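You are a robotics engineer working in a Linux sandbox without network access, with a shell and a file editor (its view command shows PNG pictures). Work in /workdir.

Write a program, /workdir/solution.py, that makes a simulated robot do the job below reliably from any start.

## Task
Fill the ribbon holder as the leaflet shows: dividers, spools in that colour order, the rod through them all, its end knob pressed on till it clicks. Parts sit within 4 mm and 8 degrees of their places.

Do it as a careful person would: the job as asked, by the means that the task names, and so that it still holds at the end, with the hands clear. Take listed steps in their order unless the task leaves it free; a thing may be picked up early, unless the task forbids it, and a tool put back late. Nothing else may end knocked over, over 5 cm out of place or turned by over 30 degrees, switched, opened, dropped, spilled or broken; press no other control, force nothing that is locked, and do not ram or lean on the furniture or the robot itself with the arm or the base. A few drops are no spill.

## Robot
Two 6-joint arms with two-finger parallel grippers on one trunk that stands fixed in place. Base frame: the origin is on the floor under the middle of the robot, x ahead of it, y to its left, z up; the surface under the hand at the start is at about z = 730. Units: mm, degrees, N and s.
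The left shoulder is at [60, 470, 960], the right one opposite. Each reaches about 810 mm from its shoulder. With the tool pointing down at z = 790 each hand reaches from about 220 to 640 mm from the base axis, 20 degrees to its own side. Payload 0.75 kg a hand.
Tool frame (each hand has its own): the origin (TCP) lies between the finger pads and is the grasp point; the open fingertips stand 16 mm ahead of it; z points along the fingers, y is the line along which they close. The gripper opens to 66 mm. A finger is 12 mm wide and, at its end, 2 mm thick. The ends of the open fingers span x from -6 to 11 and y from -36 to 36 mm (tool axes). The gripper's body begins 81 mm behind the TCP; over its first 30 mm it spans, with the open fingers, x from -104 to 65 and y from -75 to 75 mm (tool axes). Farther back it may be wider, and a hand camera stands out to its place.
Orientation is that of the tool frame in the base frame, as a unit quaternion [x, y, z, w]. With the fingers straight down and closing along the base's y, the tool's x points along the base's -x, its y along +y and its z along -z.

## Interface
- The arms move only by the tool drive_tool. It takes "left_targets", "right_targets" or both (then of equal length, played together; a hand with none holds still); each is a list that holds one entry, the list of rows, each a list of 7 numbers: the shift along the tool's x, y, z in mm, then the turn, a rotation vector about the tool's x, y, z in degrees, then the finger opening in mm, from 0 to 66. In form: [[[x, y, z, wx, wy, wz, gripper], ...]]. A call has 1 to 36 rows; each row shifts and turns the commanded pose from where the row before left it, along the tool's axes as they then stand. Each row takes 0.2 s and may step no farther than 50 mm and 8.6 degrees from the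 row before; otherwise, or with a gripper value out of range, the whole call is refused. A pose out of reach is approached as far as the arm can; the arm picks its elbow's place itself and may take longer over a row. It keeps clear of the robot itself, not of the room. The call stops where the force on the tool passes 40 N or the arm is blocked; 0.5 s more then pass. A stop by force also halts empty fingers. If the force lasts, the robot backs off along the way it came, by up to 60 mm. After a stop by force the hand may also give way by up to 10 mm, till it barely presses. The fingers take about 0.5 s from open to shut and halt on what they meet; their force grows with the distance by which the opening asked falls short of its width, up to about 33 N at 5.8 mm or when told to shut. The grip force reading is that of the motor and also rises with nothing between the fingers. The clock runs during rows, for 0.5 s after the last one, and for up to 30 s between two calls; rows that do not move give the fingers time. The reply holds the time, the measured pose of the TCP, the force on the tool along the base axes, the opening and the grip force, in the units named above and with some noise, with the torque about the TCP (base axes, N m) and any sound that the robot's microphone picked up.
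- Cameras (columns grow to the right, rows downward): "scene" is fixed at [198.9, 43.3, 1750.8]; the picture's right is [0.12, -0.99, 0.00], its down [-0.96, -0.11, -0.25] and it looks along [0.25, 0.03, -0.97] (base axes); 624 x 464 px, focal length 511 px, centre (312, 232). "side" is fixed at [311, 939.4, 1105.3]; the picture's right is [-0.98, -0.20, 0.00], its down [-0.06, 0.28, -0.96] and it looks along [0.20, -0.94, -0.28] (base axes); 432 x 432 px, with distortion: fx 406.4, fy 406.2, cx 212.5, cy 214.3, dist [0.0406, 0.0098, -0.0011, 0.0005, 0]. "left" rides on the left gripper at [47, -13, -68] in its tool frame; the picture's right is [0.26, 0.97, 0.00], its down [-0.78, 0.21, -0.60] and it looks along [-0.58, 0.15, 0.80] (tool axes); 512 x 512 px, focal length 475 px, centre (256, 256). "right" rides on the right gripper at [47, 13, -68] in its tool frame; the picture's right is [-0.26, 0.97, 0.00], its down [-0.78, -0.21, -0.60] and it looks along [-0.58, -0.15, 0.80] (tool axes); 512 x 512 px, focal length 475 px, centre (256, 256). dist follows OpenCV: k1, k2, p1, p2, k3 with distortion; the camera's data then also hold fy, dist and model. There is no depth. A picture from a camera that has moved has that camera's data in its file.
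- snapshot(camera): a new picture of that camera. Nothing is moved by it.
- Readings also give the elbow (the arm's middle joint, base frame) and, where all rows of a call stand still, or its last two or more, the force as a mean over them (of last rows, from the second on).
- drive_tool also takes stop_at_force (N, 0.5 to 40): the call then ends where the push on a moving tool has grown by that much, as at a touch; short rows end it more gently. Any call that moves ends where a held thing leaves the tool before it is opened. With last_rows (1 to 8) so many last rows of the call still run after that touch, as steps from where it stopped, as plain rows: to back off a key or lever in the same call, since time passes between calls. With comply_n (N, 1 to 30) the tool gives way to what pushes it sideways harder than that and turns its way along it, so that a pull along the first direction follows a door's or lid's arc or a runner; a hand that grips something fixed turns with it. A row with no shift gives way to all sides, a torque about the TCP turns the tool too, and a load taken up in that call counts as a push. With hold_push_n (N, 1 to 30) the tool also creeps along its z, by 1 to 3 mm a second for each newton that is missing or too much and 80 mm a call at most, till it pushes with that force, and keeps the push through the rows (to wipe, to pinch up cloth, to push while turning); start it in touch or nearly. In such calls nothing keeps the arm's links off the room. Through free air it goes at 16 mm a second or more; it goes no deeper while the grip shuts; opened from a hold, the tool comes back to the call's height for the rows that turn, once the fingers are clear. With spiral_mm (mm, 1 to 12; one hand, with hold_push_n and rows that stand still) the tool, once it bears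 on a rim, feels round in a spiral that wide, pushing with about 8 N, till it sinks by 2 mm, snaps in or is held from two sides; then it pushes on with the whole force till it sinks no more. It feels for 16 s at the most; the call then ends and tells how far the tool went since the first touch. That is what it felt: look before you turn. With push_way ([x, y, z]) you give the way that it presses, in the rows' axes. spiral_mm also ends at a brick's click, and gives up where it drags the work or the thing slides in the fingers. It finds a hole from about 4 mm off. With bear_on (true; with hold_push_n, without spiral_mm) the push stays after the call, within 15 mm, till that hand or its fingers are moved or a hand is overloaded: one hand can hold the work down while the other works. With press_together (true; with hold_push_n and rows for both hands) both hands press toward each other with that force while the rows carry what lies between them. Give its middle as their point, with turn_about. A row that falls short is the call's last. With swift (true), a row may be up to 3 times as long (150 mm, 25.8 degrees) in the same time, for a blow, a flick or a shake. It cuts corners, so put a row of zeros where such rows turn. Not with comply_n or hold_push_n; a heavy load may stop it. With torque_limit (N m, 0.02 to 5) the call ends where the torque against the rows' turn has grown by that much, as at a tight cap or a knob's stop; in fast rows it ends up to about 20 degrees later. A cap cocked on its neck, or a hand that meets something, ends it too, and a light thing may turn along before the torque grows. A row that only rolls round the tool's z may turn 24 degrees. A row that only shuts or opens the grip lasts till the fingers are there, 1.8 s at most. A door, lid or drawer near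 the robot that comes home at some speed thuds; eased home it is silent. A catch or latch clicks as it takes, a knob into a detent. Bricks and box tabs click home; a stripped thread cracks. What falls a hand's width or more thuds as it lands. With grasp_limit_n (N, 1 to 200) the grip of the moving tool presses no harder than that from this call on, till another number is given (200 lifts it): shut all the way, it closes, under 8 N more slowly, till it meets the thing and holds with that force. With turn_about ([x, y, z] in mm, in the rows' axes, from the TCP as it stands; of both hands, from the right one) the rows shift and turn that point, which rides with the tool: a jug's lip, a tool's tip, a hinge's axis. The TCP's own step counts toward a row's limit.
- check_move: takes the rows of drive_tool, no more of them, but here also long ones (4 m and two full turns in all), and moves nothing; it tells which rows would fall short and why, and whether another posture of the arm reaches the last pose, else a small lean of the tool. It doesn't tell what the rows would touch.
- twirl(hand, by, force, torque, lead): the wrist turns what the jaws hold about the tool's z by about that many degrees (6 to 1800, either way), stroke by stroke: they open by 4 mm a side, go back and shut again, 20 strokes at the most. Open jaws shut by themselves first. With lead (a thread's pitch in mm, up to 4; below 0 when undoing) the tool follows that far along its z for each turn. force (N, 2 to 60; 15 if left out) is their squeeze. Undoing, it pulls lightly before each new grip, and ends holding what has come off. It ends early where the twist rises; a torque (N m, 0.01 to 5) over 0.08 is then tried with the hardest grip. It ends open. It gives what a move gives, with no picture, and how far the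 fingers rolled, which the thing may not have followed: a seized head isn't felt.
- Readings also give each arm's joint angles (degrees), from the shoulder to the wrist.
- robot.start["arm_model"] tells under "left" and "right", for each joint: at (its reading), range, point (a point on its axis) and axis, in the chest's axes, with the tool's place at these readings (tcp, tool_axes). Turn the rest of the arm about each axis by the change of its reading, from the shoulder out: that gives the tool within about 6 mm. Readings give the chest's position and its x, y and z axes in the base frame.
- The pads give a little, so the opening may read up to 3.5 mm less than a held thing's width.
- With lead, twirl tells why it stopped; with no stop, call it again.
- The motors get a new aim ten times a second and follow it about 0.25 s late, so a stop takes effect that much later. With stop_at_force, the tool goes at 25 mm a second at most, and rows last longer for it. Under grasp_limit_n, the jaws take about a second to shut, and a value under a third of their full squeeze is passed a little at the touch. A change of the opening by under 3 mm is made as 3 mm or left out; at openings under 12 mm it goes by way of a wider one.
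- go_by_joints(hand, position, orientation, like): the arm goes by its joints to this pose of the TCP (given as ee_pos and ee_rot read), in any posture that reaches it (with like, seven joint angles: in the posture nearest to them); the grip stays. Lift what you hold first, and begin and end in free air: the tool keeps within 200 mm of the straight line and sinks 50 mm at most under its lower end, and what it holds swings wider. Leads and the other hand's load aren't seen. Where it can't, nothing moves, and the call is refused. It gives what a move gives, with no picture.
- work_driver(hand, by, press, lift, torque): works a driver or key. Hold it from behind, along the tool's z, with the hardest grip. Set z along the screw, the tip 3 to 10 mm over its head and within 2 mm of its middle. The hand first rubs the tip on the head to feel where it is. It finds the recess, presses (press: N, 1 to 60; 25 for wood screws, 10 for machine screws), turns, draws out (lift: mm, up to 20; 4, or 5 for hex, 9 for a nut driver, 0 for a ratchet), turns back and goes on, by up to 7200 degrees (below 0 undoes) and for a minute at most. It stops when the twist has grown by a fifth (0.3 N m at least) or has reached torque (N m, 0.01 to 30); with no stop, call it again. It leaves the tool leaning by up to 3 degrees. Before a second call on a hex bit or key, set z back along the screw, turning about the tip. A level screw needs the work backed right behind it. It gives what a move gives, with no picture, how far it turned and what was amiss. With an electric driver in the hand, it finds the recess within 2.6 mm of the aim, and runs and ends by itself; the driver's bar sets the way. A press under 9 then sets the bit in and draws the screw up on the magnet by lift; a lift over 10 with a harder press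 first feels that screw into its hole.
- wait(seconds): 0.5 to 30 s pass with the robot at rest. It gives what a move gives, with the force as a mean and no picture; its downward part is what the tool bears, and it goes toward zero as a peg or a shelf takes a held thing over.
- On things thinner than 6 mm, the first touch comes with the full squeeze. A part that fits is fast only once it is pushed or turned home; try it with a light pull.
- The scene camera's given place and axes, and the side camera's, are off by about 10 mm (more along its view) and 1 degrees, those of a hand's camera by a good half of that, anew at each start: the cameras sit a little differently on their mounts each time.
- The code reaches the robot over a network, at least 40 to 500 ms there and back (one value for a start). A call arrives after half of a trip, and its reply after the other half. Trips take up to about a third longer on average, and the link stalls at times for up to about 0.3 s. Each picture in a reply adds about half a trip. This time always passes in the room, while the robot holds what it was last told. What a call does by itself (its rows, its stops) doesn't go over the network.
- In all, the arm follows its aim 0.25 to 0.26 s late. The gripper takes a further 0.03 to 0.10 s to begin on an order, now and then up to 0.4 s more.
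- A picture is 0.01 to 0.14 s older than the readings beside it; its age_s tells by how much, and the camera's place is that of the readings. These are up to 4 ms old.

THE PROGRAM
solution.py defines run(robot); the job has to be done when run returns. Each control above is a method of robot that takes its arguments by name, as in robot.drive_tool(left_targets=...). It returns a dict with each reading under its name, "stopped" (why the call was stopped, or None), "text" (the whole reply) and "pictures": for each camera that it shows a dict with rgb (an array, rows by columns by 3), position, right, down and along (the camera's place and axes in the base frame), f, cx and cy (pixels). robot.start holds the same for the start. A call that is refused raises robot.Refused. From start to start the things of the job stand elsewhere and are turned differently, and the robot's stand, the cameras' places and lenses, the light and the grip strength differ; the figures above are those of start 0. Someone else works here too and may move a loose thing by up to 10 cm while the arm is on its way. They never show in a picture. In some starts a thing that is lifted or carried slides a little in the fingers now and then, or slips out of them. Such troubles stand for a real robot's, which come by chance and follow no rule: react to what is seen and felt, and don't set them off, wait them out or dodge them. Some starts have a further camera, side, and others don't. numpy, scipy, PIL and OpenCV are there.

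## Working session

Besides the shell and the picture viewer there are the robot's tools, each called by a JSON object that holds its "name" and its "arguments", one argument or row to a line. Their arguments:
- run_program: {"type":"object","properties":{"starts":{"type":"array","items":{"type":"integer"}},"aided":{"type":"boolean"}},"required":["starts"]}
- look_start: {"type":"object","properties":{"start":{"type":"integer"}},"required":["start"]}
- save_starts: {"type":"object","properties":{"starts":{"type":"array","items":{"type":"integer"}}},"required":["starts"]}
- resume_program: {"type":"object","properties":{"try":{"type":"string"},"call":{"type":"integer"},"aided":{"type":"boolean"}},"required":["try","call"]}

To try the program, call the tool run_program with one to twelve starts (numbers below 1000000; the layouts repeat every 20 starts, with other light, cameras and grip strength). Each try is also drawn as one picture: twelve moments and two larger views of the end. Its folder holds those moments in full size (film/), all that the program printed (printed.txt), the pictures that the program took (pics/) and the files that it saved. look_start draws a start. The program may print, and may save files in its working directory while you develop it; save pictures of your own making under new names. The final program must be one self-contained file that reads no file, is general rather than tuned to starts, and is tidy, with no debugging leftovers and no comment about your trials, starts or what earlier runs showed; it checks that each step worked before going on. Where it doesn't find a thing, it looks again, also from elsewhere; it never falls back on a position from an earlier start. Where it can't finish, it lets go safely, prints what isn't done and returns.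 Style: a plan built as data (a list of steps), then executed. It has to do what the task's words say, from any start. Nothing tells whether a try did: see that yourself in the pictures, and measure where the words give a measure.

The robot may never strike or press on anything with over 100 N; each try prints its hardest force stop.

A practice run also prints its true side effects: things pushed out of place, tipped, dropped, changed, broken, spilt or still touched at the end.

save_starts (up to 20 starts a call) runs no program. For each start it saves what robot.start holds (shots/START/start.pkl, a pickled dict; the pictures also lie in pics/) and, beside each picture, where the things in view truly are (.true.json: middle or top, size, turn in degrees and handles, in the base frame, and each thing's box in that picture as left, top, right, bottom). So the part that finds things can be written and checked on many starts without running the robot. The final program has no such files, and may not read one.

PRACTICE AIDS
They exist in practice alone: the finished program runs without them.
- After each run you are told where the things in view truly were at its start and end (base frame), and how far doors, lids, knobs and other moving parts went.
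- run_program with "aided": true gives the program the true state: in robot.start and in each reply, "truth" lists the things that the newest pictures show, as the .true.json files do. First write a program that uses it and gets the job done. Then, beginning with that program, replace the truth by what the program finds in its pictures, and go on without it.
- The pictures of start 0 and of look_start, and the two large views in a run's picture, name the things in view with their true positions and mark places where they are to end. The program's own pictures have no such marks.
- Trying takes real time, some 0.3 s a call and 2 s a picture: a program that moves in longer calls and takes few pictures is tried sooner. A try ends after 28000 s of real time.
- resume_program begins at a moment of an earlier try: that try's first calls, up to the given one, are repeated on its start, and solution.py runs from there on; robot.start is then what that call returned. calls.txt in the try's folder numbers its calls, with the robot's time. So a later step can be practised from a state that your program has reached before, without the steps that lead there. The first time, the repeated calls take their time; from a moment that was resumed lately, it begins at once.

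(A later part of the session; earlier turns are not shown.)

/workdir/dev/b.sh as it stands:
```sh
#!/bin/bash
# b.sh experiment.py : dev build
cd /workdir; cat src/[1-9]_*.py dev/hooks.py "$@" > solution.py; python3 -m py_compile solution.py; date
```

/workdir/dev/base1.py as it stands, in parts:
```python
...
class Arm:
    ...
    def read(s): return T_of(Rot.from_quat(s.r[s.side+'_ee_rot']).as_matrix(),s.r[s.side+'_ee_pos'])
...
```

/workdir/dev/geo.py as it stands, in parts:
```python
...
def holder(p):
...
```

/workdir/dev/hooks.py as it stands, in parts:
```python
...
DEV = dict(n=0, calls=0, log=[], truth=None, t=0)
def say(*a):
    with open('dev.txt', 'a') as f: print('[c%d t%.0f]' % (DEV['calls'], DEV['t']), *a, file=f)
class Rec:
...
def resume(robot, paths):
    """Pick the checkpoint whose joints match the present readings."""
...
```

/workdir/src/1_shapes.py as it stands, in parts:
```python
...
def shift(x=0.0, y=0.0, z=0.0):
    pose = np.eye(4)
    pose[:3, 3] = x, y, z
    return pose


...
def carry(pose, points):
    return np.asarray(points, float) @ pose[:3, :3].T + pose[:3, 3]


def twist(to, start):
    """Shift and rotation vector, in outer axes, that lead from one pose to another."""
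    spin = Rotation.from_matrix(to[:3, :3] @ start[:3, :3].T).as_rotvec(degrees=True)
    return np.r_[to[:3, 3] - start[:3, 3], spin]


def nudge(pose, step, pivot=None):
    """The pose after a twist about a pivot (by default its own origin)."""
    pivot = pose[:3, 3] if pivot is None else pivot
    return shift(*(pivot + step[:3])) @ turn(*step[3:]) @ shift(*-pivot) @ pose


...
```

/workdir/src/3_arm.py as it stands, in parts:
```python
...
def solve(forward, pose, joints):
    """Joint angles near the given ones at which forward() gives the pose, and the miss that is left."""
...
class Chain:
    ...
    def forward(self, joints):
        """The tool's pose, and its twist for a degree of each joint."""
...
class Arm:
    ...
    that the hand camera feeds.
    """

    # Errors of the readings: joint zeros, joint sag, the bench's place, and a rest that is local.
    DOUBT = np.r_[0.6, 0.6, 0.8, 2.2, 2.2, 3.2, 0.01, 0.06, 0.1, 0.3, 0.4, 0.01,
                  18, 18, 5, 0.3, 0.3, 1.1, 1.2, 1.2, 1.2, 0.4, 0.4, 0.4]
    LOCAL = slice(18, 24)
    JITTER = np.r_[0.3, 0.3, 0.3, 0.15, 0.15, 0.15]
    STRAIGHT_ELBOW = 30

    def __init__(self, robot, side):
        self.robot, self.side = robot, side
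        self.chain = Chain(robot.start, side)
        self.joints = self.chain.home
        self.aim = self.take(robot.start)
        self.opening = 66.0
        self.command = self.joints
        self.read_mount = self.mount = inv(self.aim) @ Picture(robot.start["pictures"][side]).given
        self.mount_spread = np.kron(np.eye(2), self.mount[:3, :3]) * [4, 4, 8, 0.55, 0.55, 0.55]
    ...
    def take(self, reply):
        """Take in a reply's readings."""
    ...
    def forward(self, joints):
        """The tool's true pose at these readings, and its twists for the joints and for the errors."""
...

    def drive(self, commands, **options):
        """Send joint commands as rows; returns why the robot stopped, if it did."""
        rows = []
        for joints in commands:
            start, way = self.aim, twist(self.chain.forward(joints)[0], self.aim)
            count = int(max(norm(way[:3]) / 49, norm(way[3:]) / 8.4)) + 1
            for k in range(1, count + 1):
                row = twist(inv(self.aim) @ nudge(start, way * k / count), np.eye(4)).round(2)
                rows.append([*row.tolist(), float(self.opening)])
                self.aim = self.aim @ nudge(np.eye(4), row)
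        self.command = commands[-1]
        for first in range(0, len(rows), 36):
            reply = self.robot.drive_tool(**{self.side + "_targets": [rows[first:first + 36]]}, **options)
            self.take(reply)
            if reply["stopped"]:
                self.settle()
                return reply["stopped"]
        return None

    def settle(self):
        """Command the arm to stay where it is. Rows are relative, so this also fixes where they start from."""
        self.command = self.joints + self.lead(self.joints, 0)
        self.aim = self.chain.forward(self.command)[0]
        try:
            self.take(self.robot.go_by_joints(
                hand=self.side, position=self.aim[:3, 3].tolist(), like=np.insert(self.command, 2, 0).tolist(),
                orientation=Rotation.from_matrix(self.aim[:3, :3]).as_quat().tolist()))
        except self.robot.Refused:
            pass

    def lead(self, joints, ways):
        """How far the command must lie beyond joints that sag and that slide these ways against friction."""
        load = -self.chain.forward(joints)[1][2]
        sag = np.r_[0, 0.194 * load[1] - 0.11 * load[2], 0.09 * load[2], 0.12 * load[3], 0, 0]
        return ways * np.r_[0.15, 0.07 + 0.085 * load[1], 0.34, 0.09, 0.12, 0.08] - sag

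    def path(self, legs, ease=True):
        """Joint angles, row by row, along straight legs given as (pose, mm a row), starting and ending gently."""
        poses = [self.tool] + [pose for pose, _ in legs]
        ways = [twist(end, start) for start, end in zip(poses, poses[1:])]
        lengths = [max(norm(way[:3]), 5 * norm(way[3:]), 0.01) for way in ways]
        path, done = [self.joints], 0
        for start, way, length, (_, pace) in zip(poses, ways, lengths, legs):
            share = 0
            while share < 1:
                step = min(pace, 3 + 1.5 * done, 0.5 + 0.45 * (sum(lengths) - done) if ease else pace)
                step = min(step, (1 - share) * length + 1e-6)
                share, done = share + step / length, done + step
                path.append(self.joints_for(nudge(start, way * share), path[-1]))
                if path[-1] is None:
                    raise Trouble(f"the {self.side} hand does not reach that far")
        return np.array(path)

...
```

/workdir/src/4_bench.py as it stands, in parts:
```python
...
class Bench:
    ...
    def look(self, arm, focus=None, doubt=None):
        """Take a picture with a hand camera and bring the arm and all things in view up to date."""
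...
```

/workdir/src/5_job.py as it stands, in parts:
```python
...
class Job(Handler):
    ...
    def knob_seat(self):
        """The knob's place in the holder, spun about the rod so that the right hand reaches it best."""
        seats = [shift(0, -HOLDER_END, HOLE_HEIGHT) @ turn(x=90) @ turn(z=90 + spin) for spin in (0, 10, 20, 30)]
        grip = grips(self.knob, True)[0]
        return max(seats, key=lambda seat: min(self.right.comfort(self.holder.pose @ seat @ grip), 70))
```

```bash
cd /workdir; cat > dev/stiff.py <<'E'
import numpy as np,glob
np.set_printoptions(suppress=True,linewidth=200,precision=2)
d=np.vstack([np.loadtxt(f) for f in glob.glob('runs/*/joints.txt')])
print(d.shape)
for side in (0,1):
    x=d[d[:,1]==side]
    cmd,q,f,t,J=x[:,2:8],x[:,8:14],x[:,14:17],x[:,17:20],x[:,20:].reshape(-1,6,6)
    # torque Nm about each joint
    tau=np.einsum('nij,ni->nj',J[:,:3]*57.296/1000,f)+np.einsum('nij,ni->nj',J[:,3:],t)
    load=J[:,2]
    print('side',side,len(x))
    for j in range(6):
        A=np.c_[(cmd-q)[:,j],np.ones(len(x)),load[:,j]]
        c,res,_,_=np.linalg.lstsq(A,tau[:,j],rcond=None)
        print(j,c,'rms',np.std(A@c-tau[:,j]),'range',np.ptp((cmd-q)[:,j]))
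    if 1:
        for k in range(len(x)): print(int(x[k,0]),(cmd-q)[k],tau[k],f[k])
E
python3 dev/stiff.py | head -150
```

```text
(63, 56)
side 0 35
0 [-1.07  0.04  0.  ] rms 0.7571689972985474 range 4.275499999999987
1 [-1.27 12.74  1.54] rms 0.5846663978659917 range 2.2719999999999985
2 [-2.92 -0.55  0.05] rms 0.6474245828927154 range 1.589199999999991
3 [-0.3  -0.23 -0.13] rms 0.37773707227323705 range 1.5486000000000004
4 [0.06 0.05 0.35] rms 0.9081112863190891 range 0.8462999999999994
5 [-0.02 -0.01 28.08] rms 0.029378704083503536 range 1.8214000000000112
303 [ 0.11 -0.38 -0.8  -0.44  0.14 -0.11] [-1.49  0.36  2.27  0.22  1.83  0.02] [-2.6 -9.1  0.2]
304 [-0.1  -0.65  0.13 -0.23 -0.3  -0.06] [ 0.26 -1.06 -0.9  -0.12 -0.13  0.06] [0.3 1.9 1.7]
306 [ 0.1  -0.49 -0.61 -0.01 -0.09 -0.04] [-0.78  0.14  1.68  0.22  1.49  0.04] [-2.4 -5.9  2.5]
308 [ 0.28 -0.41 -0.7  -0.49  0.4   0.2 ] [-1.26 -0.04  1.91  0.18  1.54 -0.  ] [-2.2 -8.   3.1]
310 [-0.2  -1.37 -0.31  0.02 -0.11 -0.12] [-0.08  0.67  0.43  0.16  0.05  0.02] [-0.2 -0.5 -1.1]
311 [ 0.01 -1.3  -0.37 -0.2  -0.01  0.07] [-0.21  0.63  0.87  0.14  0.41 -0.02] [-0.9 -2.2 -0.3]
312 [ 0.02 -2.39 -0.32 -0.17  0.09 -0.13] [ 0.21  1.63  0.15  0.16 -0.81 -0.  ] [ 1.2  2.1 -4.2]
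313 [-0.17 -1.77 -0.04  0.71 -0.17 -0.07] [-1.39  1.48 -1.11  0.14 -1.35 -0.04] [ 7.5  2.6 -3.6]
314 [-0.02 -0.39 -0.7   0.41 -0.23 -0.2 ] [ 0.84 -0.46  0.98 -0.4   0.89 -0.04] [-4.1 -1.9  2.4]
316 [ 0.19 -0.22 -0.83  0.38  0.47 -0.14] [ 0.36 -1.    0.7  -0.35  0.57 -0.05] [-3.9 -2.6  3.6]
328 [-0.03 -0.43 -0.46  0.38  0.25 -0.23] [ 0.55 -0.77  0.47 -0.23  0.55 -0.06] [-3.1 -1.5  2.6]
330 [ 0.13 -0.32 -0.65  0.27 -0.08  0.07] [ 0.03 -1.06  0.37 -0.2   0.77 -0.05] [-2.6 -2.9  3.2]
332 [ 0.16 -0.36 -0.82  0.15  0.34  0.24] [ 0.78 -0.3   1.34 -0.54  0.58 -0.03] [-5.2 -2.8  2.6]
334 [ 0.33 -2.09  0.09  0.77 -0.15 -0.47] [-1.84  2.32 -0.81  0.26 -1.51 -0.06] [ 7.7  2.3 -7.1]
336 [ 0.13 -0.3  -0.72  0.34  0.53  0.03] [ 1.09 -0.55  1.21 -0.4   0.77  0.01] [-5.6 -2.3  3. ]
338 [ 0.58 -0.34 -0.94  0.57  0.29  0.06] [ 0.05 -0.51  2.28 -0.75  0.89  0.03] [-7.8 -7.1  4.4]
340 [ 0.94 -0.28 -1.24  0.19  0.27  0.58] [ 0.16 -1.13  2.15 -0.85  1.16 -0.03] [-8.3 -7.7  5.9]
344 [ 1.33 -0.34 -1.18  0.37  0.02  0.7 ] [-0.78 -1.21  2.44 -0.95  1.34 -0.05] [ -8.4 -10.6   6.4]
347 [ 1.68 -0.38 -1.22  0.37 -0.06  0.88] [-2.17 -0.67  2.85 -1.1   0.92 -0.06] [ -7.6 -13.3   5.6]
350 [ 2.06 -0.27 -1.46  0.15 -0.    1.18] [-2.07 -1.48  2.66 -1.07  1.23 -0.09] [ -8.4 -13.9   7.4]
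353 [ 2.53 -0.32 -1.23  0.8  -0.27  0.44] [-2.46 -1.48  3.28 -1.13  1.35 -0.01] [-10.3 -16.1   8.2]
356 [ 2.94 -0.34 -1.23  0.82 -0.32  0.44] [-2.99 -1.73  3.45 -1.18  1.5   0.  ] [-10.8 -18.    9.1]
359 [ 3.36 -0.28 -1.25  0.97 -0.28  0.42] [-3.61 -2.55  3.16 -1.14  1.58 -0.06] [-10.8 -19.5  10.7]
362 [ 3.74 -0.34 -1.18  0.88 -0.21  0.54] [-4.12 -2.2   3.37 -1.15  1.38 -0.03] [-10.6 -20.3  10.1]
365 [ 4.08 -0.2  -1.42  0.78 -0.12  0.69] [-4.73 -2.43  3.3  -1.15  1.3  -0.05] [-10.3 -21.5  10.6]
303 [ 0.17 -0.3  -0.82 -0.57  0.21 -0.12] [-1.26  0.35  2.12  0.23  1.58  0.01] [-2.6 -8.7 -0.1]
304 [ 0.08 -0.5   0.12 -0.46 -0.13  0.48] [ 0.03 -1.3  -0.66 -0.2   0.21 -0.  ] [0.  0.5 2.7]
306 [ 0.07 -0.5  -0.45  0.02 -0.31 -0.1 ] [-0.62  0.14  1.82  0.21  1.38 -0.03] [-2.9 -6.9  2.5]
308 [ 0.15 -0.36 -0.19 -0.21  0.34 -0.  ] [ 0.08 -0.86 -0.64 -0.1  -0.21  0.  ] [0.4 0.8 1.2]
310 [-0.09 -1.36 -0.29 -0.36 -0.07  0.13] [ 0.59  0.05 -1.14 -0.15 -0.88  0.02] [ 1.6  4.8 -1.9]
311 [ 0.1  -1.33 -0.43 -0.11  0.18  0.05] [ 0.64 -0.66 -1.19 -0.08 -0.77 -0.  ] [ 0.9  3.5 -0.2]
312 [ 0.01 -2.4  -0.2  -0.32 -0.17  0.16] [ 0.4   1.92  0.58  0.29 -0.63 -0.05] [ 0.3  1.2 -4.4]
313 [-0.15 -1.6  -0.21  0.44  0.05 -0.09] [-0.96  1.58 -1.01  0.12 -1.29 -0.08] [ 6.9  3.3 -3.9]
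314 [-0.03 -0.13 -0.78  0.5   0.09 -0.64] [ 1.   -0.86  0.92 -0.29  1.14  0.02] [-4.6 -1.9  3.4]
316 [ 0.25 -0.36 -0.47  0.73 -0.11 -0.56] [ 0.73 -0.8   1.08 -0.43  0.87 -0.05] [-5.  -2.9  3.5]
side 1 28
0 [-1.16  0.02  0.  ] rms 0.5084080593517978 range 3.8508999999999993
1 [-1.43 -0.38  0.12] rms 0.7292149162572119 range 1.9831999999999965
2 [-5.39 17.52  3.89] rms 0.8951625580022144 range 1.3429999999999893
3 [-1.59 -0.07  0.27] rms 0.2533047952179891 range 1.1695000000000015
4 [-3.86 -0.53 -1.8 ] rms 0.6235555415268269 range 1.3826000000000036
5 [ 0.05  0.01 -0.  ] rms 0.037468518552959504 range 0.8432000000000048
295 [-0.01 -1.2  -0.47  0.13  0.   -0.01] [ 0.2   0.49  0.02 -0.03 -0.15 -0.03] [ 0.4 -0.9 -1.3]
296 [-0.02 -1.2  -0.45  0.14 -0.01 -0.03] [ 0.21  1.24  1.33 -0.16  0.34  0.03] [-2.4  1.4 -1.8]
297 [-0.09 -1.91 -0.09 -0.03  0.31  0.22] [-0.55  0.6  -1.9   0.18 -1.67  0.02] [ 6.5 -4.8 -3.6]
298 [-0.11 -1.87 -0.11  0.27 -0.09 -0.09] [-0.57  0.97 -1.17  0.08 -1.31  0.05] [ 5.1 -3.5 -3.8]
300 [ 0.06 -0.67 -0.13 -0.15  0.1   0.53] [-0.15 -0.21 -1.68  0.05 -1.12  0.04] [4.7 0.9 0.6]
301 [ 0.44 -0.51 -0.67 -0.14 -0.13  0.27] [-0.06  0.43  0.35 -0.03 -0.17  0.01] [ 0.7  0.3 -2. ]
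318 [ 0.09 -0.14 -1.09  0.45 -0.23 -0.31] [ 0.67  0.35  2.25 -0.27  1.63 -0.05] [-6.4  4.1  0.3]
319 [ 0.01 -0.39 -0.12  0.49 -0.23 -0.24] [-0.02 -1.33 -1.29  0.2  -0.24 -0.03] [ 1.9 -1.3  2.3]
321 [ 0.04 -0.33 -0.76  0.31 -0.28  0.05] [ 0.46  0.06  1.61 -0.08  1.18  0.03] [-4.6  3.2  2. ]
323 [-0.07 -1.31 -0.32  0.27  0.07 -0.21] [ 0.08  0.88  0.14 -0.09 -0.3  -0.03] [ 0.6 -0.9 -2.3]
324 [-0.07 -1.35 -0.2   0.43 -0.12 -0.29] [-0.87 -0.1  -0.45 -0.14 -0.5  -0.  ] [ 1.8  0.4 -0.5]
325 [ 0.39 -0.27 -0.78  0.52 -0.28  0.17] [ 0.46 -0.75  2.11 -0.35  1.58 -0.1 ] [-7.5  5.9  4.4]
343 [ 0.93 -0.36 -0.65  0.36 -0.41 -0.13] [-0.62 -0.79  3.1  -0.55  2.02  0.02] [-9.5 10.1  5.6]
346 [ 1.38 -0.3  -0.69  0.54 -0.67  0.13] [-1.52 -1.01  3.37 -0.76  2.14  0.06] [-9.7 12.4  6.5]
349 [ 1.76 -0.2  -0.87  0.5  -0.57  0.41] [-1.49 -1.25  3.55 -0.82  2.39  0.03] [-10.6  13.2   7.4]
352 [ 2.1  -0.21 -0.8   0.74 -0.76  0.29] [-2.31 -1.61  3.67 -1.04  2.57  0.  ] [-10.5  15.3   8.6]
355 [ 2.42 -0.04 -1.13  0.79 -0.63  0.21] [-2.26 -2.04  4.1  -1.09  2.91  0.03] [-12.7  16.9  10.1]
358 [ 2.82 -0.15 -0.92  0.92 -0.74  0.08] [-3.68 -2.09  4.13 -1.38  2.79  0.06] [-11.5  19.2  10.3]
361 [ 3.18  0.07 -1.31  0.9  -0.81  0.22] [-4.14 -3.42  3.83 -1.45  2.96  0.04] [-12.3  21.   13.3]
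364 [ 3.51 -0.02 -1.16  1.02 -0.88  0.11] [-4.52 -2.48  4.91 -1.68  3.37  0.08] [-13.7  23.   12.3]
295 [ 0.   -1.22 -0.45  0.13 -0.01 -0.01] [-0.1   0.39 -0.02 -0.02 -0.24  0.01] [ 0.5 -0.4 -1.2]
296 [ 0.03 -1.26 -0.33  0.12 -0.23 -0.03] [ 0.07  0.99  1.3  -0.2   0.38  0.02] [-2.5  1.9 -1.2]
297 [-0.17 -1.89 -0.23  0.05  0.5   0.16] [-0.86  0.5  -2.08  0.16 -1.76  0.03] [ 7.2 -4.6 -3.5]
298 [-0.12 -1.85 -0.25  0.32 -0.1  -0.02] [-0.23  1.14 -0.52  0.04 -0.89  0.03] [ 3.2 -2.6 -3.6]
300 [-0.34 -0.75 -0.01  0.09  0.14 -0.05] [-0.01 -0.1  -1.55  0.1  -1.13 -0.02] [4.8 0.5 0.1]
301 [ 0.07 -0.65 -0.16 -0.06  0.02  0.28] [ 0.15 -0.11 -1.54  0.16 -0.8   0.01] [ 4.6 -0.3  1.3]
318 [ 0.16 -0.08 -1.36  0.    0.05  0.11] [ 0.52 -0.04  1.87 -0.23  1.53 -0.03] [-5.8  4.   1.1]
319 [ 0.18 -0.3  -0.25  0.12  0.07  0.24] [ 0.05 -1.21 -0.99  0.16 -0.07 -0.05] [ 1.2 -0.8  2.3]
```

```bash
cd /workdir; cat > dev/stiff.py <<'E'
import numpy as np,glob
np.set_printoptions(suppress=True,linewidth=200,precision=3)
d=np.loadtxt('runs/018_start3/joints.txt')
for side in (0,1):
    x=d[(d[:,1]==side)&(d[:,0]>=338)]
    cmd,q,f,t,J=x[:,2:8],x[:,8:14],x[:,14:17],x[:,17:20],x[:,20:].reshape(-1,6,6)
    e=cmd-q
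    k=np.arange(len(x))
    A=np.c_[e[:,0],np.ones(len(x))]
    print('side',side,'q',q[0],q[-1])
    print('de/de1',np.linalg.lstsq(A,e,rcond=None)[0][0])
    print('df/de1',np.linalg.lstsq(A,np.c_[f,t],rcond=None)[0][0])
    print('Jx',J[-3,0]*.057296,'\nJy',J[-3,1]*.057296,'\nJz',J[-3,2]*.057296)
    print(J[-3,3:])
    print(np.c_[f,t])
E
python3 dev/stiff.py | head -150; grep -rh "TEXT" runs/*/dev.txt | sed 's/.*TEXT//' | cut -c1-200 | sort | uniq -c | sort -rn | head
```

```text
side 0 q [  28.574   47.056   95.458   93.454   48.668 -136.501] [  27.937   48.841   91.314   92.8     47.346 -133.638]
de/de1 [ 1.     0.018 -0.059  0.183 -0.147  0.022]
df/de1 [-0.961 -4.252  1.809  0.085  0.028  0.07 ]
Jx [-0.387 -0.156 -0.292  0.104 -0.142  0.   ] 
Jy [ 0.411 -0.083 -0.155  0.048  0.076 -0.   ] 
Jz [ 0.    -0.545 -0.281  0.094  0.118 -0.   ]
[[ 0.    -0.47  -0.47   0.56   0.703  0.05 ]
 [ 0.     0.883  0.883  0.298  0.323  0.867]
 [ 1.     0.     0.    -0.773  0.634 -0.496]]
[[ -7.8   -7.1    4.4   -0.12  -0.05  -0.16]
 [ -8.3   -7.7    5.9   -0.2   -0.02   0.01]
 [ -8.4  -10.6    6.4    0.04   0.05   0.2 ]
 [ -7.6  -13.3    5.6    0.01   0.05   0.22]
 [ -8.4  -13.9    7.4    0.02   0.05   0.28]
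 [-10.3  -16.1    8.2    0.06   0.04   0.09]
 [-10.8  -18.     9.1    0.14   0.1    0.18]
 [-10.8  -19.5   10.7    0.14   0.05   0.23]
 [-10.6  -20.3   10.1    0.14   0.07   0.19]
 [-10.3  -21.5   10.6    0.13   0.07   0.24]]
side 1 q [ 34.322  40.984  85.717  33.126  44.6   -76.304] [ 33.715  42.66   82.222  31.104  45.865 -73.066]
de/de1 [ 1.     0.149 -0.233  0.254 -0.146  0.04 ]
df/de1 [-1.531  4.99   2.971  0.065  0.012  0.006]
Jx [-0.36  -0.142 -0.294 -0.032 -0.195  0.   ] 
Jy [-0.402  0.095  0.197 -0.125  0.042  0.   ] 
Jz [-0.    -0.534 -0.289  0.061 -0.015 -0.   ]
[[ 0.     0.557  0.557 -0.677  0.223  0.025]
 [ 0.     0.83   0.83   0.454  0.876  0.433]
 [-1.     0.     0.     0.579 -0.427  0.901]]
[[ -9.5   10.1    5.6   -0.11  -0.12   0.09]
 [ -9.7   12.4    6.5   -0.09  -0.11   0.13]
 [-10.6   13.2    7.4   -0.06  -0.08   0.08]
 [-10.5   15.3    8.6   -0.01   0.01   0.  ]
 [-12.7   16.9   10.1   -0.01  -0.1    0.08]
 [-11.5   19.2   10.3    0.    -0.07   0.1 ]
 [-12.3   21.    13.3    0.05  -0.11   0.1 ]
 [-13.7   23.    12.3    0.05  -0.06   0.12]]
      2  stopped in row 2 (left hand): the force on the tool changed by as much as was asked; the commanded pose now lies on the row's line, as far along as the tool got ["stopped in row 2 (left hand): the fo
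      2  stopped in row 1 (left hand): the force on the tool changed by as much as was asked; the commanded pose now lies on the row's line, as far along as the tool got ["stopped in row 1 (left hand): the fo
      1  None ['the left tool went since the first touch: [-5.6, -10.1, -1.4]']
      1  None ['the left tool went since the first touch: [-1.8, -0.3, -0.6]']
      1  None ['the left tool went since the first touch: [-0.1, 1.6, -2.7]']
      1  None ['the left tool went since the first touch: [-0.1, -0.6, -2.1]']
```

```bash
cd /workdir; python3 - <<'E'
import re
s=open('src/3_arm.py').read()
old=s[s.index('    def drive(self, commands'):s.index('    def settle(self)')]
new='''    def rows(self, commands):
        """The rows that take the robot's aim through these joint commands."""
        rows = []
        for joints in commands:
            start, way = self.aim, twist(self.chain.forward(joints)[0], self.aim)
            count = int(max(norm(way[:3]) / 49, norm(way[3:]) / 8.4)) + 1
            for k in range(1, count + 1):
                row = twist(inv(self.aim) @ nudge(start, way * k / count), np.eye(4)).round(2)
                rows.append([*row.tolist(), float(self.opening)])
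                self.aim = self.aim @ nudge(np.eye(4), row)
        self.command = commands[-1]
        return rows

    def drive(self, commands, **options):
        """Send joint commands; returns why the robot stopped, if it did."""
        rows = self.rows(commands)
        for first in range(0, len(rows), 36):
            reply = self.robot.drive_tool(**{self.side + "_targets": [rows[first:first + 36]]}, **options)
            self.take(reply)
            if reply["stopped"]:
                self.settle()
                return reply["stopped"]
        return None

'''
s=s.replace(old,new)
s=s.replace('''    def path(self, legs''','''    def pressing(self, pose, force):
        """The joint command with which the tool, held at a pose, presses with this force."""
        joints = solve(self.forward, pose, self.joints)[0]
        torques = np.degrees(force @ self.forward(joints)[1][:3]) / 1000
        return joints + self.lead(joints, 0) + torques / self.STIFFNESS

    def path(self, legs''')
s=s.replace('''    STRAIGHT_ELBOW = 30
''','''    STRAIGHT_ELBOW = 30
    STIFFNESS = np.r_[1.4, 1.6, 1.6, 1.2, 1.4, 1.4]  # N m a degree
''')
open('src/3_arm.py','w').write(s)
E
cat > dev/j4.py <<'E'

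def run(robot):
    import glob
    robot = Rec(robot); DEV['keep'] = 1
    job = resume(robot, [p[14:] for p in sorted(glob.glob('/workdir/runs/*/cp_touch.pkl'))])
    L, R = job.arms; rod, knob = job.rod, job.knob
    seat = job.knob_seat()
    where = lambda: np.r_[carry(inv(job.holder.pose), (R.tool @ R.hold)[:3, 3]) - seat[:3, 3], (inv(job.holder.pose) @ R.tool @ R.hold)[[0, 2], 2] * 57.3]
    axis = job.holder.pose[:3, 1]
    anchors = [L.tool, shift(*2 * axis) @ R.tool]
    say(list(R.reply.keys()), R.reply['text'])
    for force in (5, 10, 14, 18, 22, 25, 28, 31, 34, 15, 0, -4, -7, 0):
        rows = {}
        for arm, anchor, way in zip(job.arms, anchors, (-1, 1)):
            goal = arm.pressing(anchor, way * force * axis)
            rows[arm.side + '_targets'] = [arm.rows([arm.command + (goal - arm.command) * k / 4 for k in (1, 2, 3, 4, 4, 4)])]
        reply = robot.drive_tool(**rows)
        for arm in job.arms: arm.take(reply)
        say('PRESS', force, where(), 'L', twist(L.tool, anchors[0]), L.force, L.command - L.joints, 'R', twist(R.tool, anchors[1]), R.force, R.command - R.joints, 'span %.2f' % ((R.tool - L.tool)[:3, 3] @ axis), [k for k in reply if not k.startswith(('left', 'right', 'chest'))])
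        if reply['stopped']:
            say(reply['text'])
            for arm in job.arms: arm.settle()
        job.look(R)
E
dev/b.sh dev/j4.py
```

```text
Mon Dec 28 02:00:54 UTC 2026
```

{"name": "resume_program", "arguments": {
  "try": "018_start3",
  "call": 342,
  "aided": true
}}

```text
start 3: the program ran to its end; ended at 536 s after 36 calls; force stops 0; side effects: ribbon holder is still touched; ribbon rod is still touched; ribbon knob is still touched; picture: runs/019_start3/film.png
truly, at the start (base frame, mm): ribbon spool middle [330.0, -125.0, 765.0], turned 0.0 degrees; ribbon spool middle [330.0, -281.0, 765.0], turned 0.0 degrees; ribbon spool middle [330.0, -229.0, 765.0], turned 0.0 degrees; ribbon spool middle [330.0, -73.0, 765.0], turned 0.0 degrees; ribbon spool middle [330.0, -177.0, 765.0], turned 0.0 degrees; divider middle [480.0, -168.0, 759.0], turned -90.0 degrees; divider middle [480.0, -208.0, 759.0], turned -90.0 degrees; divider middle [480.0, -248.0, 759.0], turned -90.0 degrees; divider middle [480.0, -288.0, 759.0], turned -90.0 degrees; spool rod middle [310.0, 224.0, 757.0], turned -179.0 degrees; end knob middle [354.0, -19.0, 748.0], turned -73.0 degrees; ribbon holder middle [440.0, 22.0, 767.0], turned -90.0 degrees; ribbon work board middle [400.0, 22.0, 744.0], turned -90.0 degrees; ribbon holder leaflet middle [738.0, 3.0, 863.0], turned -103.0 degrees
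truly, at the end (base frame, mm): ribbon spool middle [449.0, 83.0, 775.0], turned 1.0 degrees; ribbon spool middle [450.0, 56.0, 775.0], turned 1.0 degrees; ribbon spool middle [451.0, 28.0, 775.0], turned 1.0 degrees; ribbon spool middle [451.0, -1.0, 775.0], turned -178.0 degrees; ribbon spool middle [451.0, -29.0, 775.0], turned -179.0 degrees; divider middle [449.0, 67.0, 769.0], turned -89.0 degrees; divider middle [449.0, 39.0, 769.0], turned -89.0 degrees; divider middle [449.0, 11.0, 769.0], turned -89.0 degrees; divider middle [450.0, -17.0, 769.0], turned -89.0 degrees; spool rod middle [448.0, 28.0, 775.0], turned -178.0 degrees; end knob middle [450.0, -73.0, 775.0], turned 180.0 degrees; ribbon holder middle [449.0, 25.0, 767.0], turned -89.0 degrees; ribbon work board middle [400.0, 22.0, 744.0], turned -90.0 degrees; ribbon holder leaflet middle [738.0, 3.0, 863.0], turned -103.0 degrees; leaf pane middle [502.0, 496.0, 739.0], turned 144.0 degrees; leaf pane middle [621.0, 512.0, 740.0], turned 86.0 degrees
```

```bash
cd /workdir/runs/019_start3; cut -c1-420 dev.txt
```

```text
[c342 t498] RESUMED 018_start3/cp_touch.pkl
[c342 t498] ['stopped', 'text', 'clock', 'left_ee_pos', 'left_ee_rot', 'left_ft_force', 'left_torque', 'left_opening', 'left_grip_force', 'left_joint angles', 'left_elbow', 'right_ee_pos', 'right_ee_rot', 'right_ft_force', 'right_torque', 'right_opening', 'right_grip_force', 'right_joint angles', 'right_elbow', 'chest position', 'chest axes', 'taken', 'truth', 'pictures', 'arm_model'] taken
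[c343 t500] PRESS 5 [ 3.3 -5.3  0.  -1.3  0.2] L [ 2.5  1.2  1.2 -0.1 -0.3 -0.1] [-0.3  5.4 -0.3] [ 1.6 -1.5 -0.9  0.7 -0.3  0.3] R [ 2.2 -1.   1.4  0.  -0.4 -0. ] [ 1.  -6.7 -3.1] [ 1.6 -1.4 -0.8  0.6  0.3  0.1] span -190.54 ['stopped', 'text', 'clock', 'truth', 'pictures']
[c344 t500]   look r n252 sup0.84 dtool [ 0.3  0.4 -0.  -0.1  0.1  0. ] board:121/0.87 holder:113/0.81 purple:16/0.88 HELD 43/0.93 [-0.  0. -0. -0. -0. -0.]
[c345 t502] PRESS 10 [ 2.  -4.9  0.7 -1.2  0.2] L [ 5.2  0.5  3.6 -0.1 -0.6 -0.2] [ 1.6  9.3 -3. ] [ 3.1 -1.9 -1.   1.6 -0.7  0.1] R [ 3.4 -2.   2.1  0.  -0.3 -0.1] [ -2.9 -10.8  -3.7] [ 3.2 -1.7 -1.2  1.   0.5 -0.2] span -190.83 ['stopped', 'text', 'clock', 'truth', 'pictures']
[c346 t502]   look r n257 sup0.83 dtool [ 0.5  1.  -0.2 -0.   0.   0. ] board:120/0.87 holder:110/0.79 purple:18/0.78 HELD 44/0.95 [-0.1 -0.   0.1  0.   0.1  0. ]
[c347 t504] PRESS 14 [ 2.7 -4.1  2.1 -1.   0.1] L [ 7.   0.8  4.6 -0.3 -1.   0.1] [-0.6 15.5 -3.9] [ 4.3 -2.  -1.6  1.8 -0.4  0.2] R [ 5.6 -1.4  3.4  0.1 -0.5 -0.3] [ -1.4 -15.9  -4.2] [ 4.4 -1.9 -1.2  1.2  0.8 -0.3] span -190.58 ['stopped', 'text', 'clock', 'truth', 'pictures']
[c348 t504]   look r n246 sup0.72 dtool [ 0.4  1.  -0.2  0.1 -0.   0.1] board:110/0.81 holder:107/0.66 purple:22/0.45 HELD 44/0.93 [-0.   0.  -0.1 -0.   0.2 -0. ]
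[c349 t507] PRESS 18 [ 2.2 -4.4  3.7 -1.3 -0. ] L [ 9.6 -0.   7.1 -0.6 -1.4  0.1] [-1.5 19.7 -3.6] [ 5.5 -2.2 -1.8  2.2 -0.5  0.4] R [ 7.6 -2.   4.8  0.4 -0.8 -0.1] [ -2.4 -19.5  -3.2] [ 5.8 -2.2 -1.4  1.4  0.7 -0.1] span -190.32 ['stopped', 'text', 'clock', 'truth', 'pictures']
[c350 t507]   look r n230 sup0.64 dtool [ 0.7  1.2 -0.1 -0.   0.1 -0. ] board:103/0.76 holder:97/0.72 purple:21/0.00 HELD 44/0.91 [ 0.  0. -0.  0.  0.  0.]
[c351 t509]   TEXT None ['heard: snap']
[c351 t509] PRESS 22 [ 2.9 -3.3  5.6 -0.6 -0.2] L [12.3 -1.3  9.6 -0.8 -1.9  0.1] [ 2.  20.3 -6. ] [ 6.6 -2.4 -1.9  2.7 -0.6  0.3] R [10.1 -1.2  6.7  0.7 -0.8 -0.4] [  0.1 -21.7  -6. ] [ 7.  -2.4 -1.3  1.6  0.9 -0.5] span -188.18 ['stopped', 'text', 'clock', 'heard', 'truth', 'pictures']
[c352 t509]   look r n201 sup0.63 dtool [-0.1  0.8  0.1  0.   0.  -0.1] board:96/0.78 holder:82/0.63 purple:13/0.00 HELD 45/0.91 [-0.1  0.  -0.3 -0.2 -0.4 -0.1]
[c353 t511]   TEXT stopped in row 5 (right hand): the arm was blocked; the commanded pose is now the measured one ['stops so far: 1', 'stopped in row 5 (right hand): the arm was blocked; the commanded pose is now the measured one']
[c353 t511] PRESS 25 [ 1.1 -1.7  6.9 -1.3 -0.7] L [14.  -3.2 11.  -1.2 -2.1  0.2] [ 4.3 -3.5  0.1] [ 7.5 -2.7 -1.9  2.7 -0.6  0.4] R [10.7  0.   7.7  0.8 -1.3 -0.3] [ 0.3  0.7 -1.1] [ 7.7 -2.5 -1.5  1.4  1.2  0.1] span -185.06 ['stopped', 'text', 'clock', 'stops so far', 'stopped in row 5 (right hand)', 'truth', 'pictures']
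[c353 t511] clock: 511.0
left_ee_pos: [464.0, 107.3, 799.9]
left_ee_rot: [0.677, 0.697, -0.17, 0.165]
left_ft_force: [4.3, -3.5, 0.1]
left_torque: [0.0, 0.14, -0.06]
left_opening: 20.5
left_grip_force: 31.5
left_joint angles: [33.9, 40.6, 0.0, 84.4, 33.2, 44.1, -76.6]
left_elbow: [260.0, 336.0, 1149.1]
right_ee_pos: [466.6, -82.0, 792.2]
right_ee_rot: [-0.606, 0.61, 0.344, 0.376]
right_ft_force: [0.3, 0.7, -1.1]
right_torque: [0.03, 0.01, -0.05]
right_opening: 20.5
right_grip_force: 31.5
right_joint angles: [28.1, 47.3, 0.0, 93.1, 93.1, 49.0, -136.0]
right_elbow: [290.1, -347.0, 1120.0]
left joints allow a turn about the tool's z of: [100.0, -250.0]
right joints allow a turn about the tool's z of: [310.0, -40.0]
chest position: [-0.1, 0.1, 960.1]
chest axes: [[1.0, 0.0, 0.0], [0.0, 1.0, 0.0], [0.0, 0.0, 1.0]]
stops so far: 1
stopped in row 5 (right hand): the arm was blocked; the commanded pose is now the measured one
[c354 t512]   TEXT None ['stops so far: 1']
[c355 t513]   TEXT None ['stops so far: 1']
[c356 t513]   look r n192 sup0.64 dtool [ 0.1  0.7  0.1 -0.1  0.1  0. ] board:96/0.81 holder:75/0.62 purple:11/0.00 HELD 44/0.84 [ 0.4 -0.  -0.2  0.   0.6  0. ]
[c357 t515]   TEXT stopped in row 6 (right hand): the arm was blocked; the commanded pose is now the measured one ['stops so far: 2', 'stopped in row 6 (right hand): the arm was blocked; the commanded pose is now the measured one']
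[c357 t515] PRESS 28 [ 2.5 -0.9  9.3 -1.6 -0.4] L [14.8 -5.4 13.2 -1.5 -2.5 -0.2] [ 3.3 -1.4 -0.5] [ 8.2 -2.8 -2.1  2.8 -0.6  1. ] R [12.4  1.6 10.2  1.1 -1.7 -0.2] [ 1.2  1.2 -1.8] [ 8.6 -2.7 -1.4  1.5  1.2  0.2] span -181.31 ['stopped', 'text', 'clock', 'stops so far', 'stopped in row 6 (right hand)', 'truth', 'pictures']
[c357 t515] clock: 514.8
left_ee_pos: [464.8, 105.2, 802.1]
left_ee_rot: [0.68, 0.693, -0.17, 0.169]
left_ft_force: [3.3, -1.4, -0.5]
left_torque: [-0.04, -0.11, 0.04]
left_opening: 20.3
left_grip_force: 31.0
left_joint angles: [34.0, 40.6, 0.0, 84.0, 33.3, 44.2, -77.0]
left_elbow: [259.0, 336.0, 1149.1]
right_ee_pos: [468.4, -80.3, 794.5]
right_ee_rot: [0.607, -0.607, -0.344, -0.38]
right_ft_force: [1.2, 1.2, -1.8]
right_torque: [0.04, 0.03, -0.05]
right_opening: 20.3
right_grip_force: 30.9
right_joint angles: [28.2, 47.3, 0.0, 92.8, 93.3, 49.0, -136.2]
right_elbow: [290.1, -347.1, 1119.9]
left joints allow a turn about the tool's z of: [90.0, -250.0]
right joints allow a turn about the tool's z of: [310.0, -40.0]
chest position: [-0.1, 0.1, 960.1]
chest axes: [[1.0, 0.0, -0.0001], [0.0, 1.0, 0.0], [0.0001, 0.0, 1.0]]
stops so far: 2
stopped in row 6 (right hand): the arm was blocked; the commanded pose is now the measured one
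[c358 t516]   TEXT None ['stops so far: 2']
[c359 t516]   TEXT None ['stops so far: 2']
[c360 t516]   look r n170 sup0.68 dtool [-0.2  0.8  0.2 -0.1  0.1 -0. ] board:89/0.86 holder:67/0.57 HELD 42/0.98 [ 1.8 -0.1 -3.4  0.1 -0.   0.1]
[c361 t519]   TEXT stopped in row 6 (right hand): the arm was blocked (hand on something outside); the commanded pose is now the measured one ['stops so far: 3', 'stopped in row 6 (right hand): the arm was blocked (hand on something outside); the commanded pose is now the measured one']
[c361 t519] PRESS 31 [ 0.2 -3.4 10.  -4.3 -0.4] L [16.2 -6.6 15.8 -1.4 -2.9 -0.6] [-0.2 -0.3 -1.4] [ 8.9 -3.  -1.9  3.5 -1.1  0.9] R [12.1  1.3 10.9  1.1 -1.8 -0.1] [-1.1  0.2 -0.5] [ 9.4 -2.7 -1.8  1.8  1.3  0.2] span -180.39 ['stopped', 'text', 'clock', 'stops so far', 'stopped in row 6 (right hand)', 'truth', 'pictures']
[c361 t519] clock: 518.6
left_ee_pos: [466.2, 104.0, 804.7]
left_ee_rot: [0.683, 0.69, -0.168, 0.17]
left_ft_force: [-0.2, -0.3, -1.4]
left_mean force: [-1.65, 28.89, -5.28]
left_torque: [-0.04, -0.19, 0.1]
left_opening: 20.3
left_grip_force: 30.9
left_joint angles: [34.0, 40.5, 0.0, 83.5, 33.1, 44.5, -77.1]
left_elbow: [259.0, 336.0, 1149.1]
right_ee_pos: [468.6, -80.8, 794.8]
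right_ee_rot: [0.608, -0.606, -0.344, -0.38]
right_ft_force: [-1.1, 0.2, -0.5]
right_mean force: [1.59, -26.89, -6.79]
right_torque: [0.09, 0.02, -0.06]
right_opening: 20.3
right_grip_force: 30.9
right_joint angles: [28.1, 47.3, 0.0, 92.8, 93.1, 49.1, -136.2]
right_elbow: [290.1, -347.1, 1119.9]
left joints allow a turn about the tool's z of: [90.0, -250.0]
right joints allow a turn about the tool's z of: [310.0, -40.0]
chest position: [-0.1, 0.1, 960.1]
chest axes: [[1.0, 0.0, -0.0001], [0.0, 1.0, 0.0], [0.0001, 0.0, 1.0]]
stops so far: 3
stopped in row 6 (right hand): the arm was blocked (hand on something outside); the commanded pose is now the measured one
[c362 t519]   TEXT None ['stops so far: 3']
[c363 t520]   TEXT None ['stops so far: 3']
[c364 t520]   look r n165 sup0.68 dtool [ 0.   0.8  0.  -0.1 -0.  -0.2] board:90/0.89 holder:64/0.50 HELD 40/1.00 [ 0.1  0.1 -0.2  0.1 -0.2  0. ]
[c365 t522]   TEXT stopped in row 6 (right hand): the arm was blocked (hand on something outside); the commanded pose is now the measured one ['stops so far: 4', 'stopped in row 6 (right hand): the arm was blocked (hand on something outside); the commanded pose is now the measured one']
[c365 t522] PRESS 34 [ 3.1 -4.1 12.3 -4.7 -0.8] L [19.5 -7.6 18.4 -1.8 -3.5 -0.7] [ 2.9 -2.4 -0.4] [ 9.9 -3.1 -2.   3.6 -1.   1.4] R [15.6  0.4 13.2  1.2 -2.2 -0.3] [ 2.2  1.  -1.2] [10.5 -2.7 -1.8  2.   1.5  0.2] span -180.34 ['stopped', 'text', 'clock', 'stops so far', 'stopped in row 6 (right hand)', 'truth', 'pictures']
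[c365 t522] clock: 522.4
left_ee_pos: [469.5, 103.1, 807.2]
left_ee_rot: [0.684, 0.688, -0.167, 0.176]
left_ft_force: [2.9, -2.4, -0.4]
left_mean force: [-2.38, 30.62, -5.33]
left_torque: [-0.04, -0.1, -0.02]
left_opening: 20.3
left_grip_force: 31.2
left_joint angles: [33.8, 40.5, 0.0, 83.1, 33.3, 44.3, -77.6]
left_elbow: [259.0, 336.0, 1149.1]
right_ee_pos: [472.2, -82.0, 797.1]
right_ee_rot: [0.608, -0.605, -0.342, -0.384]
right_ft_force: [2.2, 1.0, -1.2]
right_mean force: [-2.04, -30.23, -4.3]
right_torque: [0.05, 0.04, -0.02]
right_opening: 20.0
right_grip_force: 31.0
right_joint angles: [27.8, 47.3, 0.0, 92.3, 92.9, 49.2, -136.2]
right_elbow: [291.0, -347.9, 1120.0]
left joints allow a turn about the tool's z of: [90.0, -250.0]
right joints allow a turn about the tool's z of: [310.0, -40.0]
chest position: [-0.1, 0.1, 960.1]
chest axes: [[1.0, 0.0, 0.0], [0.0, 1.0, 0.0], [0.0, 0.0, 1.0]]
stops so far: 4
stopped in row 6 (right hand): the arm was blocked (hand on something outside); the commanded pose is now the measured one
[c366 t523]   TEXT None ['stops so far: 4']
[c367 t524]   TEXT None ['stops so far: 4']
[c368 t524]   look r n152 sup0.72 dtool [ 0.3  1.1  0.3 -0.   0.1 -0.1] board:81/0.86 holder:66/0.59 HELD 39/1.00 [ 0.  -0.  -0.1 -0.  -0.  -0. ]
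[c369 t526]   TEXT None ['stops so far: 4']
[c369 t526] PRESS 15 [-5.5 -1.1  9.8 -5.3 -0.3] L [13.1 -5.8 13.3 -1.2 -2.5 -0.3] [ 6.8  9.8 -2.6] [ 4.4 -1.8 -0.5  1.8 -0.2  0.6] R [10.7  1.9 10.8  0.8 -2.   0.2] [  3.7 -11.8  -3.6] [ 4.7 -1.7 -0.3  1.4  0.7  0.1] span -180.67 ['stopped', 'text', 'clock', 'stops so far', 'truth', 'pictures']
[c370 t526]   look r n170 sup0.72 dtool [ 0.5  0.5 -0.3 -0.   0.1 -0.1] board:93/0.87 holder:65/0.63 HELD 39/1.00 [-0.  -0.   0.  -0.   0.1 -0. ]
[c371 t529]   TEXT None ['stops so far: 4']
[c371 t529] PRESS 0 [-10.8   0.9   4.5  -3.6   0.3] L [ 1.8 -3.9  5.5 -0.7 -0.7 -0. ] [ 3.1 -3.4 -1.4] [-0.2 -0.8 -0.2 -0.2  0.2  0.1] R [ 0.9  4.3  5.6  0.2 -0.8  0.8] [ 0.8  2.3 -1.3] [-0.3 -1.   0.3  0.9 -0.1 -0.3] span -180.13 ['stopped', 'text', 'clock', 'stops so far', 'truth', 'pictures']
[c372 t529]   look r n222 sup0.55 dtool [-0.6 -0.8 -0.1 -0.  -0.  -0.1] board:108/0.77 holder:89/0.44 purple:15/0.00 HELD 39/0.92 [-0.1  0.  -0.  -0.   0.1 -0. ]
[c373 t531]   TEXT None ['stops so far: 4']
[c373 t531] PRESS -4 [-12.5   0.1   3.7  -3.8   0.4] L [ 0.8 -3.9  4.4 -0.6 -0.4  0.1] [-0.3 -4.1 -0.1] [-1.3 -0.7  0.3 -0.6  0.3 -0. ] R [-0.8  3.3  4.7  0.2 -0.7  0.6] [1.  5.1 0.1] [-1.5 -0.6  0.1  0.2 -0.2  0.2] span -181.16 ['stopped', 'text', 'clock', 'stops so far', 'truth', 'pictures']
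[c374 t531]   look r n223 sup0.56 dtool [ 0.2 -0.5  0.1 -0.   0.1  0. ] board:107/0.77 holder:89/0.48 green:11/0.02 purple:16/0.01 HELD 39/0.92 [ 0.  0. -0.  0. -0.  0.]
[c375 t533]   TEXT None ['heard: pop', 'stops so far: 4']
[c375 t533] PRESS -7 [  0.  -17.8   0.7  -6.    0.8] L [ 7.6 12.8  0.2  0.5 -0.1  0.8] [ 0.7 -2.1  3.7] [-0.4 -0.5  0.1 -0.1 -0.   0.4] R [ 12.4 -13.6   1.9  -0.1  -0.4  -1.6] [0.6 0.3 3. ] [-0.1 -0.6  0.1  0.2 -0.3  0.2] span -214.89 ['stopped', 'text', 'clock', 'heard', 'stops so far', 'truth', 'pictures']
[c376 t533]   look r n245 sup0.92 dtool [ 0.6  2.1 -0.4  0.1  0.   0.1] board:137/0.93 holder:94/0.98 purple:11/0.55 HELD 39/0.97 [0.1 0.1 0.3 0.  0.6 0. ]
[c377 t536]   TEXT None ['stops so far: 4']
[c377 t536] PRESS 0 [ -6.6 -17.3  -0.1  -1.7   1.2] L [0.9 4.2 0.4 0.3 0.3 0.6] [-2.9  1.2 -1.2] [ 0.4 -1.  -0.8  0.5 -0.2 -0.6] R [ 1.8 -0.7  1.2  0.  -0.2 -0.2] [-0.5 -0.6 -1.1] [ 0.1 -1.2 -0.3  0.3  0.1 -0. ] span -193.31 ['stopped', 'text', 'clock', 'stops so far', 'truth', 'pictures']
[c378 t536]   look r n269 sup0.91 dtool [ 0.1  0.7 -0.2 -0.   0.1 -0. ] board:131/0.89 holder:113/0.97 purple:17/0.76 HELD 39/0.90 [-0.   0.  -0.2 -0.  -0.2 -0. ]
```

```bash
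cd /workdir; python3 -c "
import cv2,numpy as np,glob
a=cv2.imread('start0/pics/000_scene.png'); print(sorted(glob.glob('runs/018_start3/pics/*scene*')))
b=cv2.imread(sorted(glob.glob('runs/018_start3/pics/*scene*.png'))[-1])
cv2.imwrite('tmp/a.png',np.hstack([a,b]))"; grep -h " gap" runs/015*/dev.txt | cut -c1-60 | awk '{print $4}' | sort -n | tr '\n' ' '
```

```text
['runs/018_start3/pics/388_scene.json', 'runs/018_start3/pics/388_scene.png']
2.8 2.8 2.8 2.8 2.8 2.8 2.8 2.8 2.8 2.9 2.9 2.9 2.9 2.9 2.9 2.9 2.9 2.9 3.0 3.0 3.0 3.0 3.0 17.0 17.2 17.2 17.2 17.2 17.2 17.2 17.4 17.4 17.4 17.4 17.4 17.4 17.4 17.5 
```

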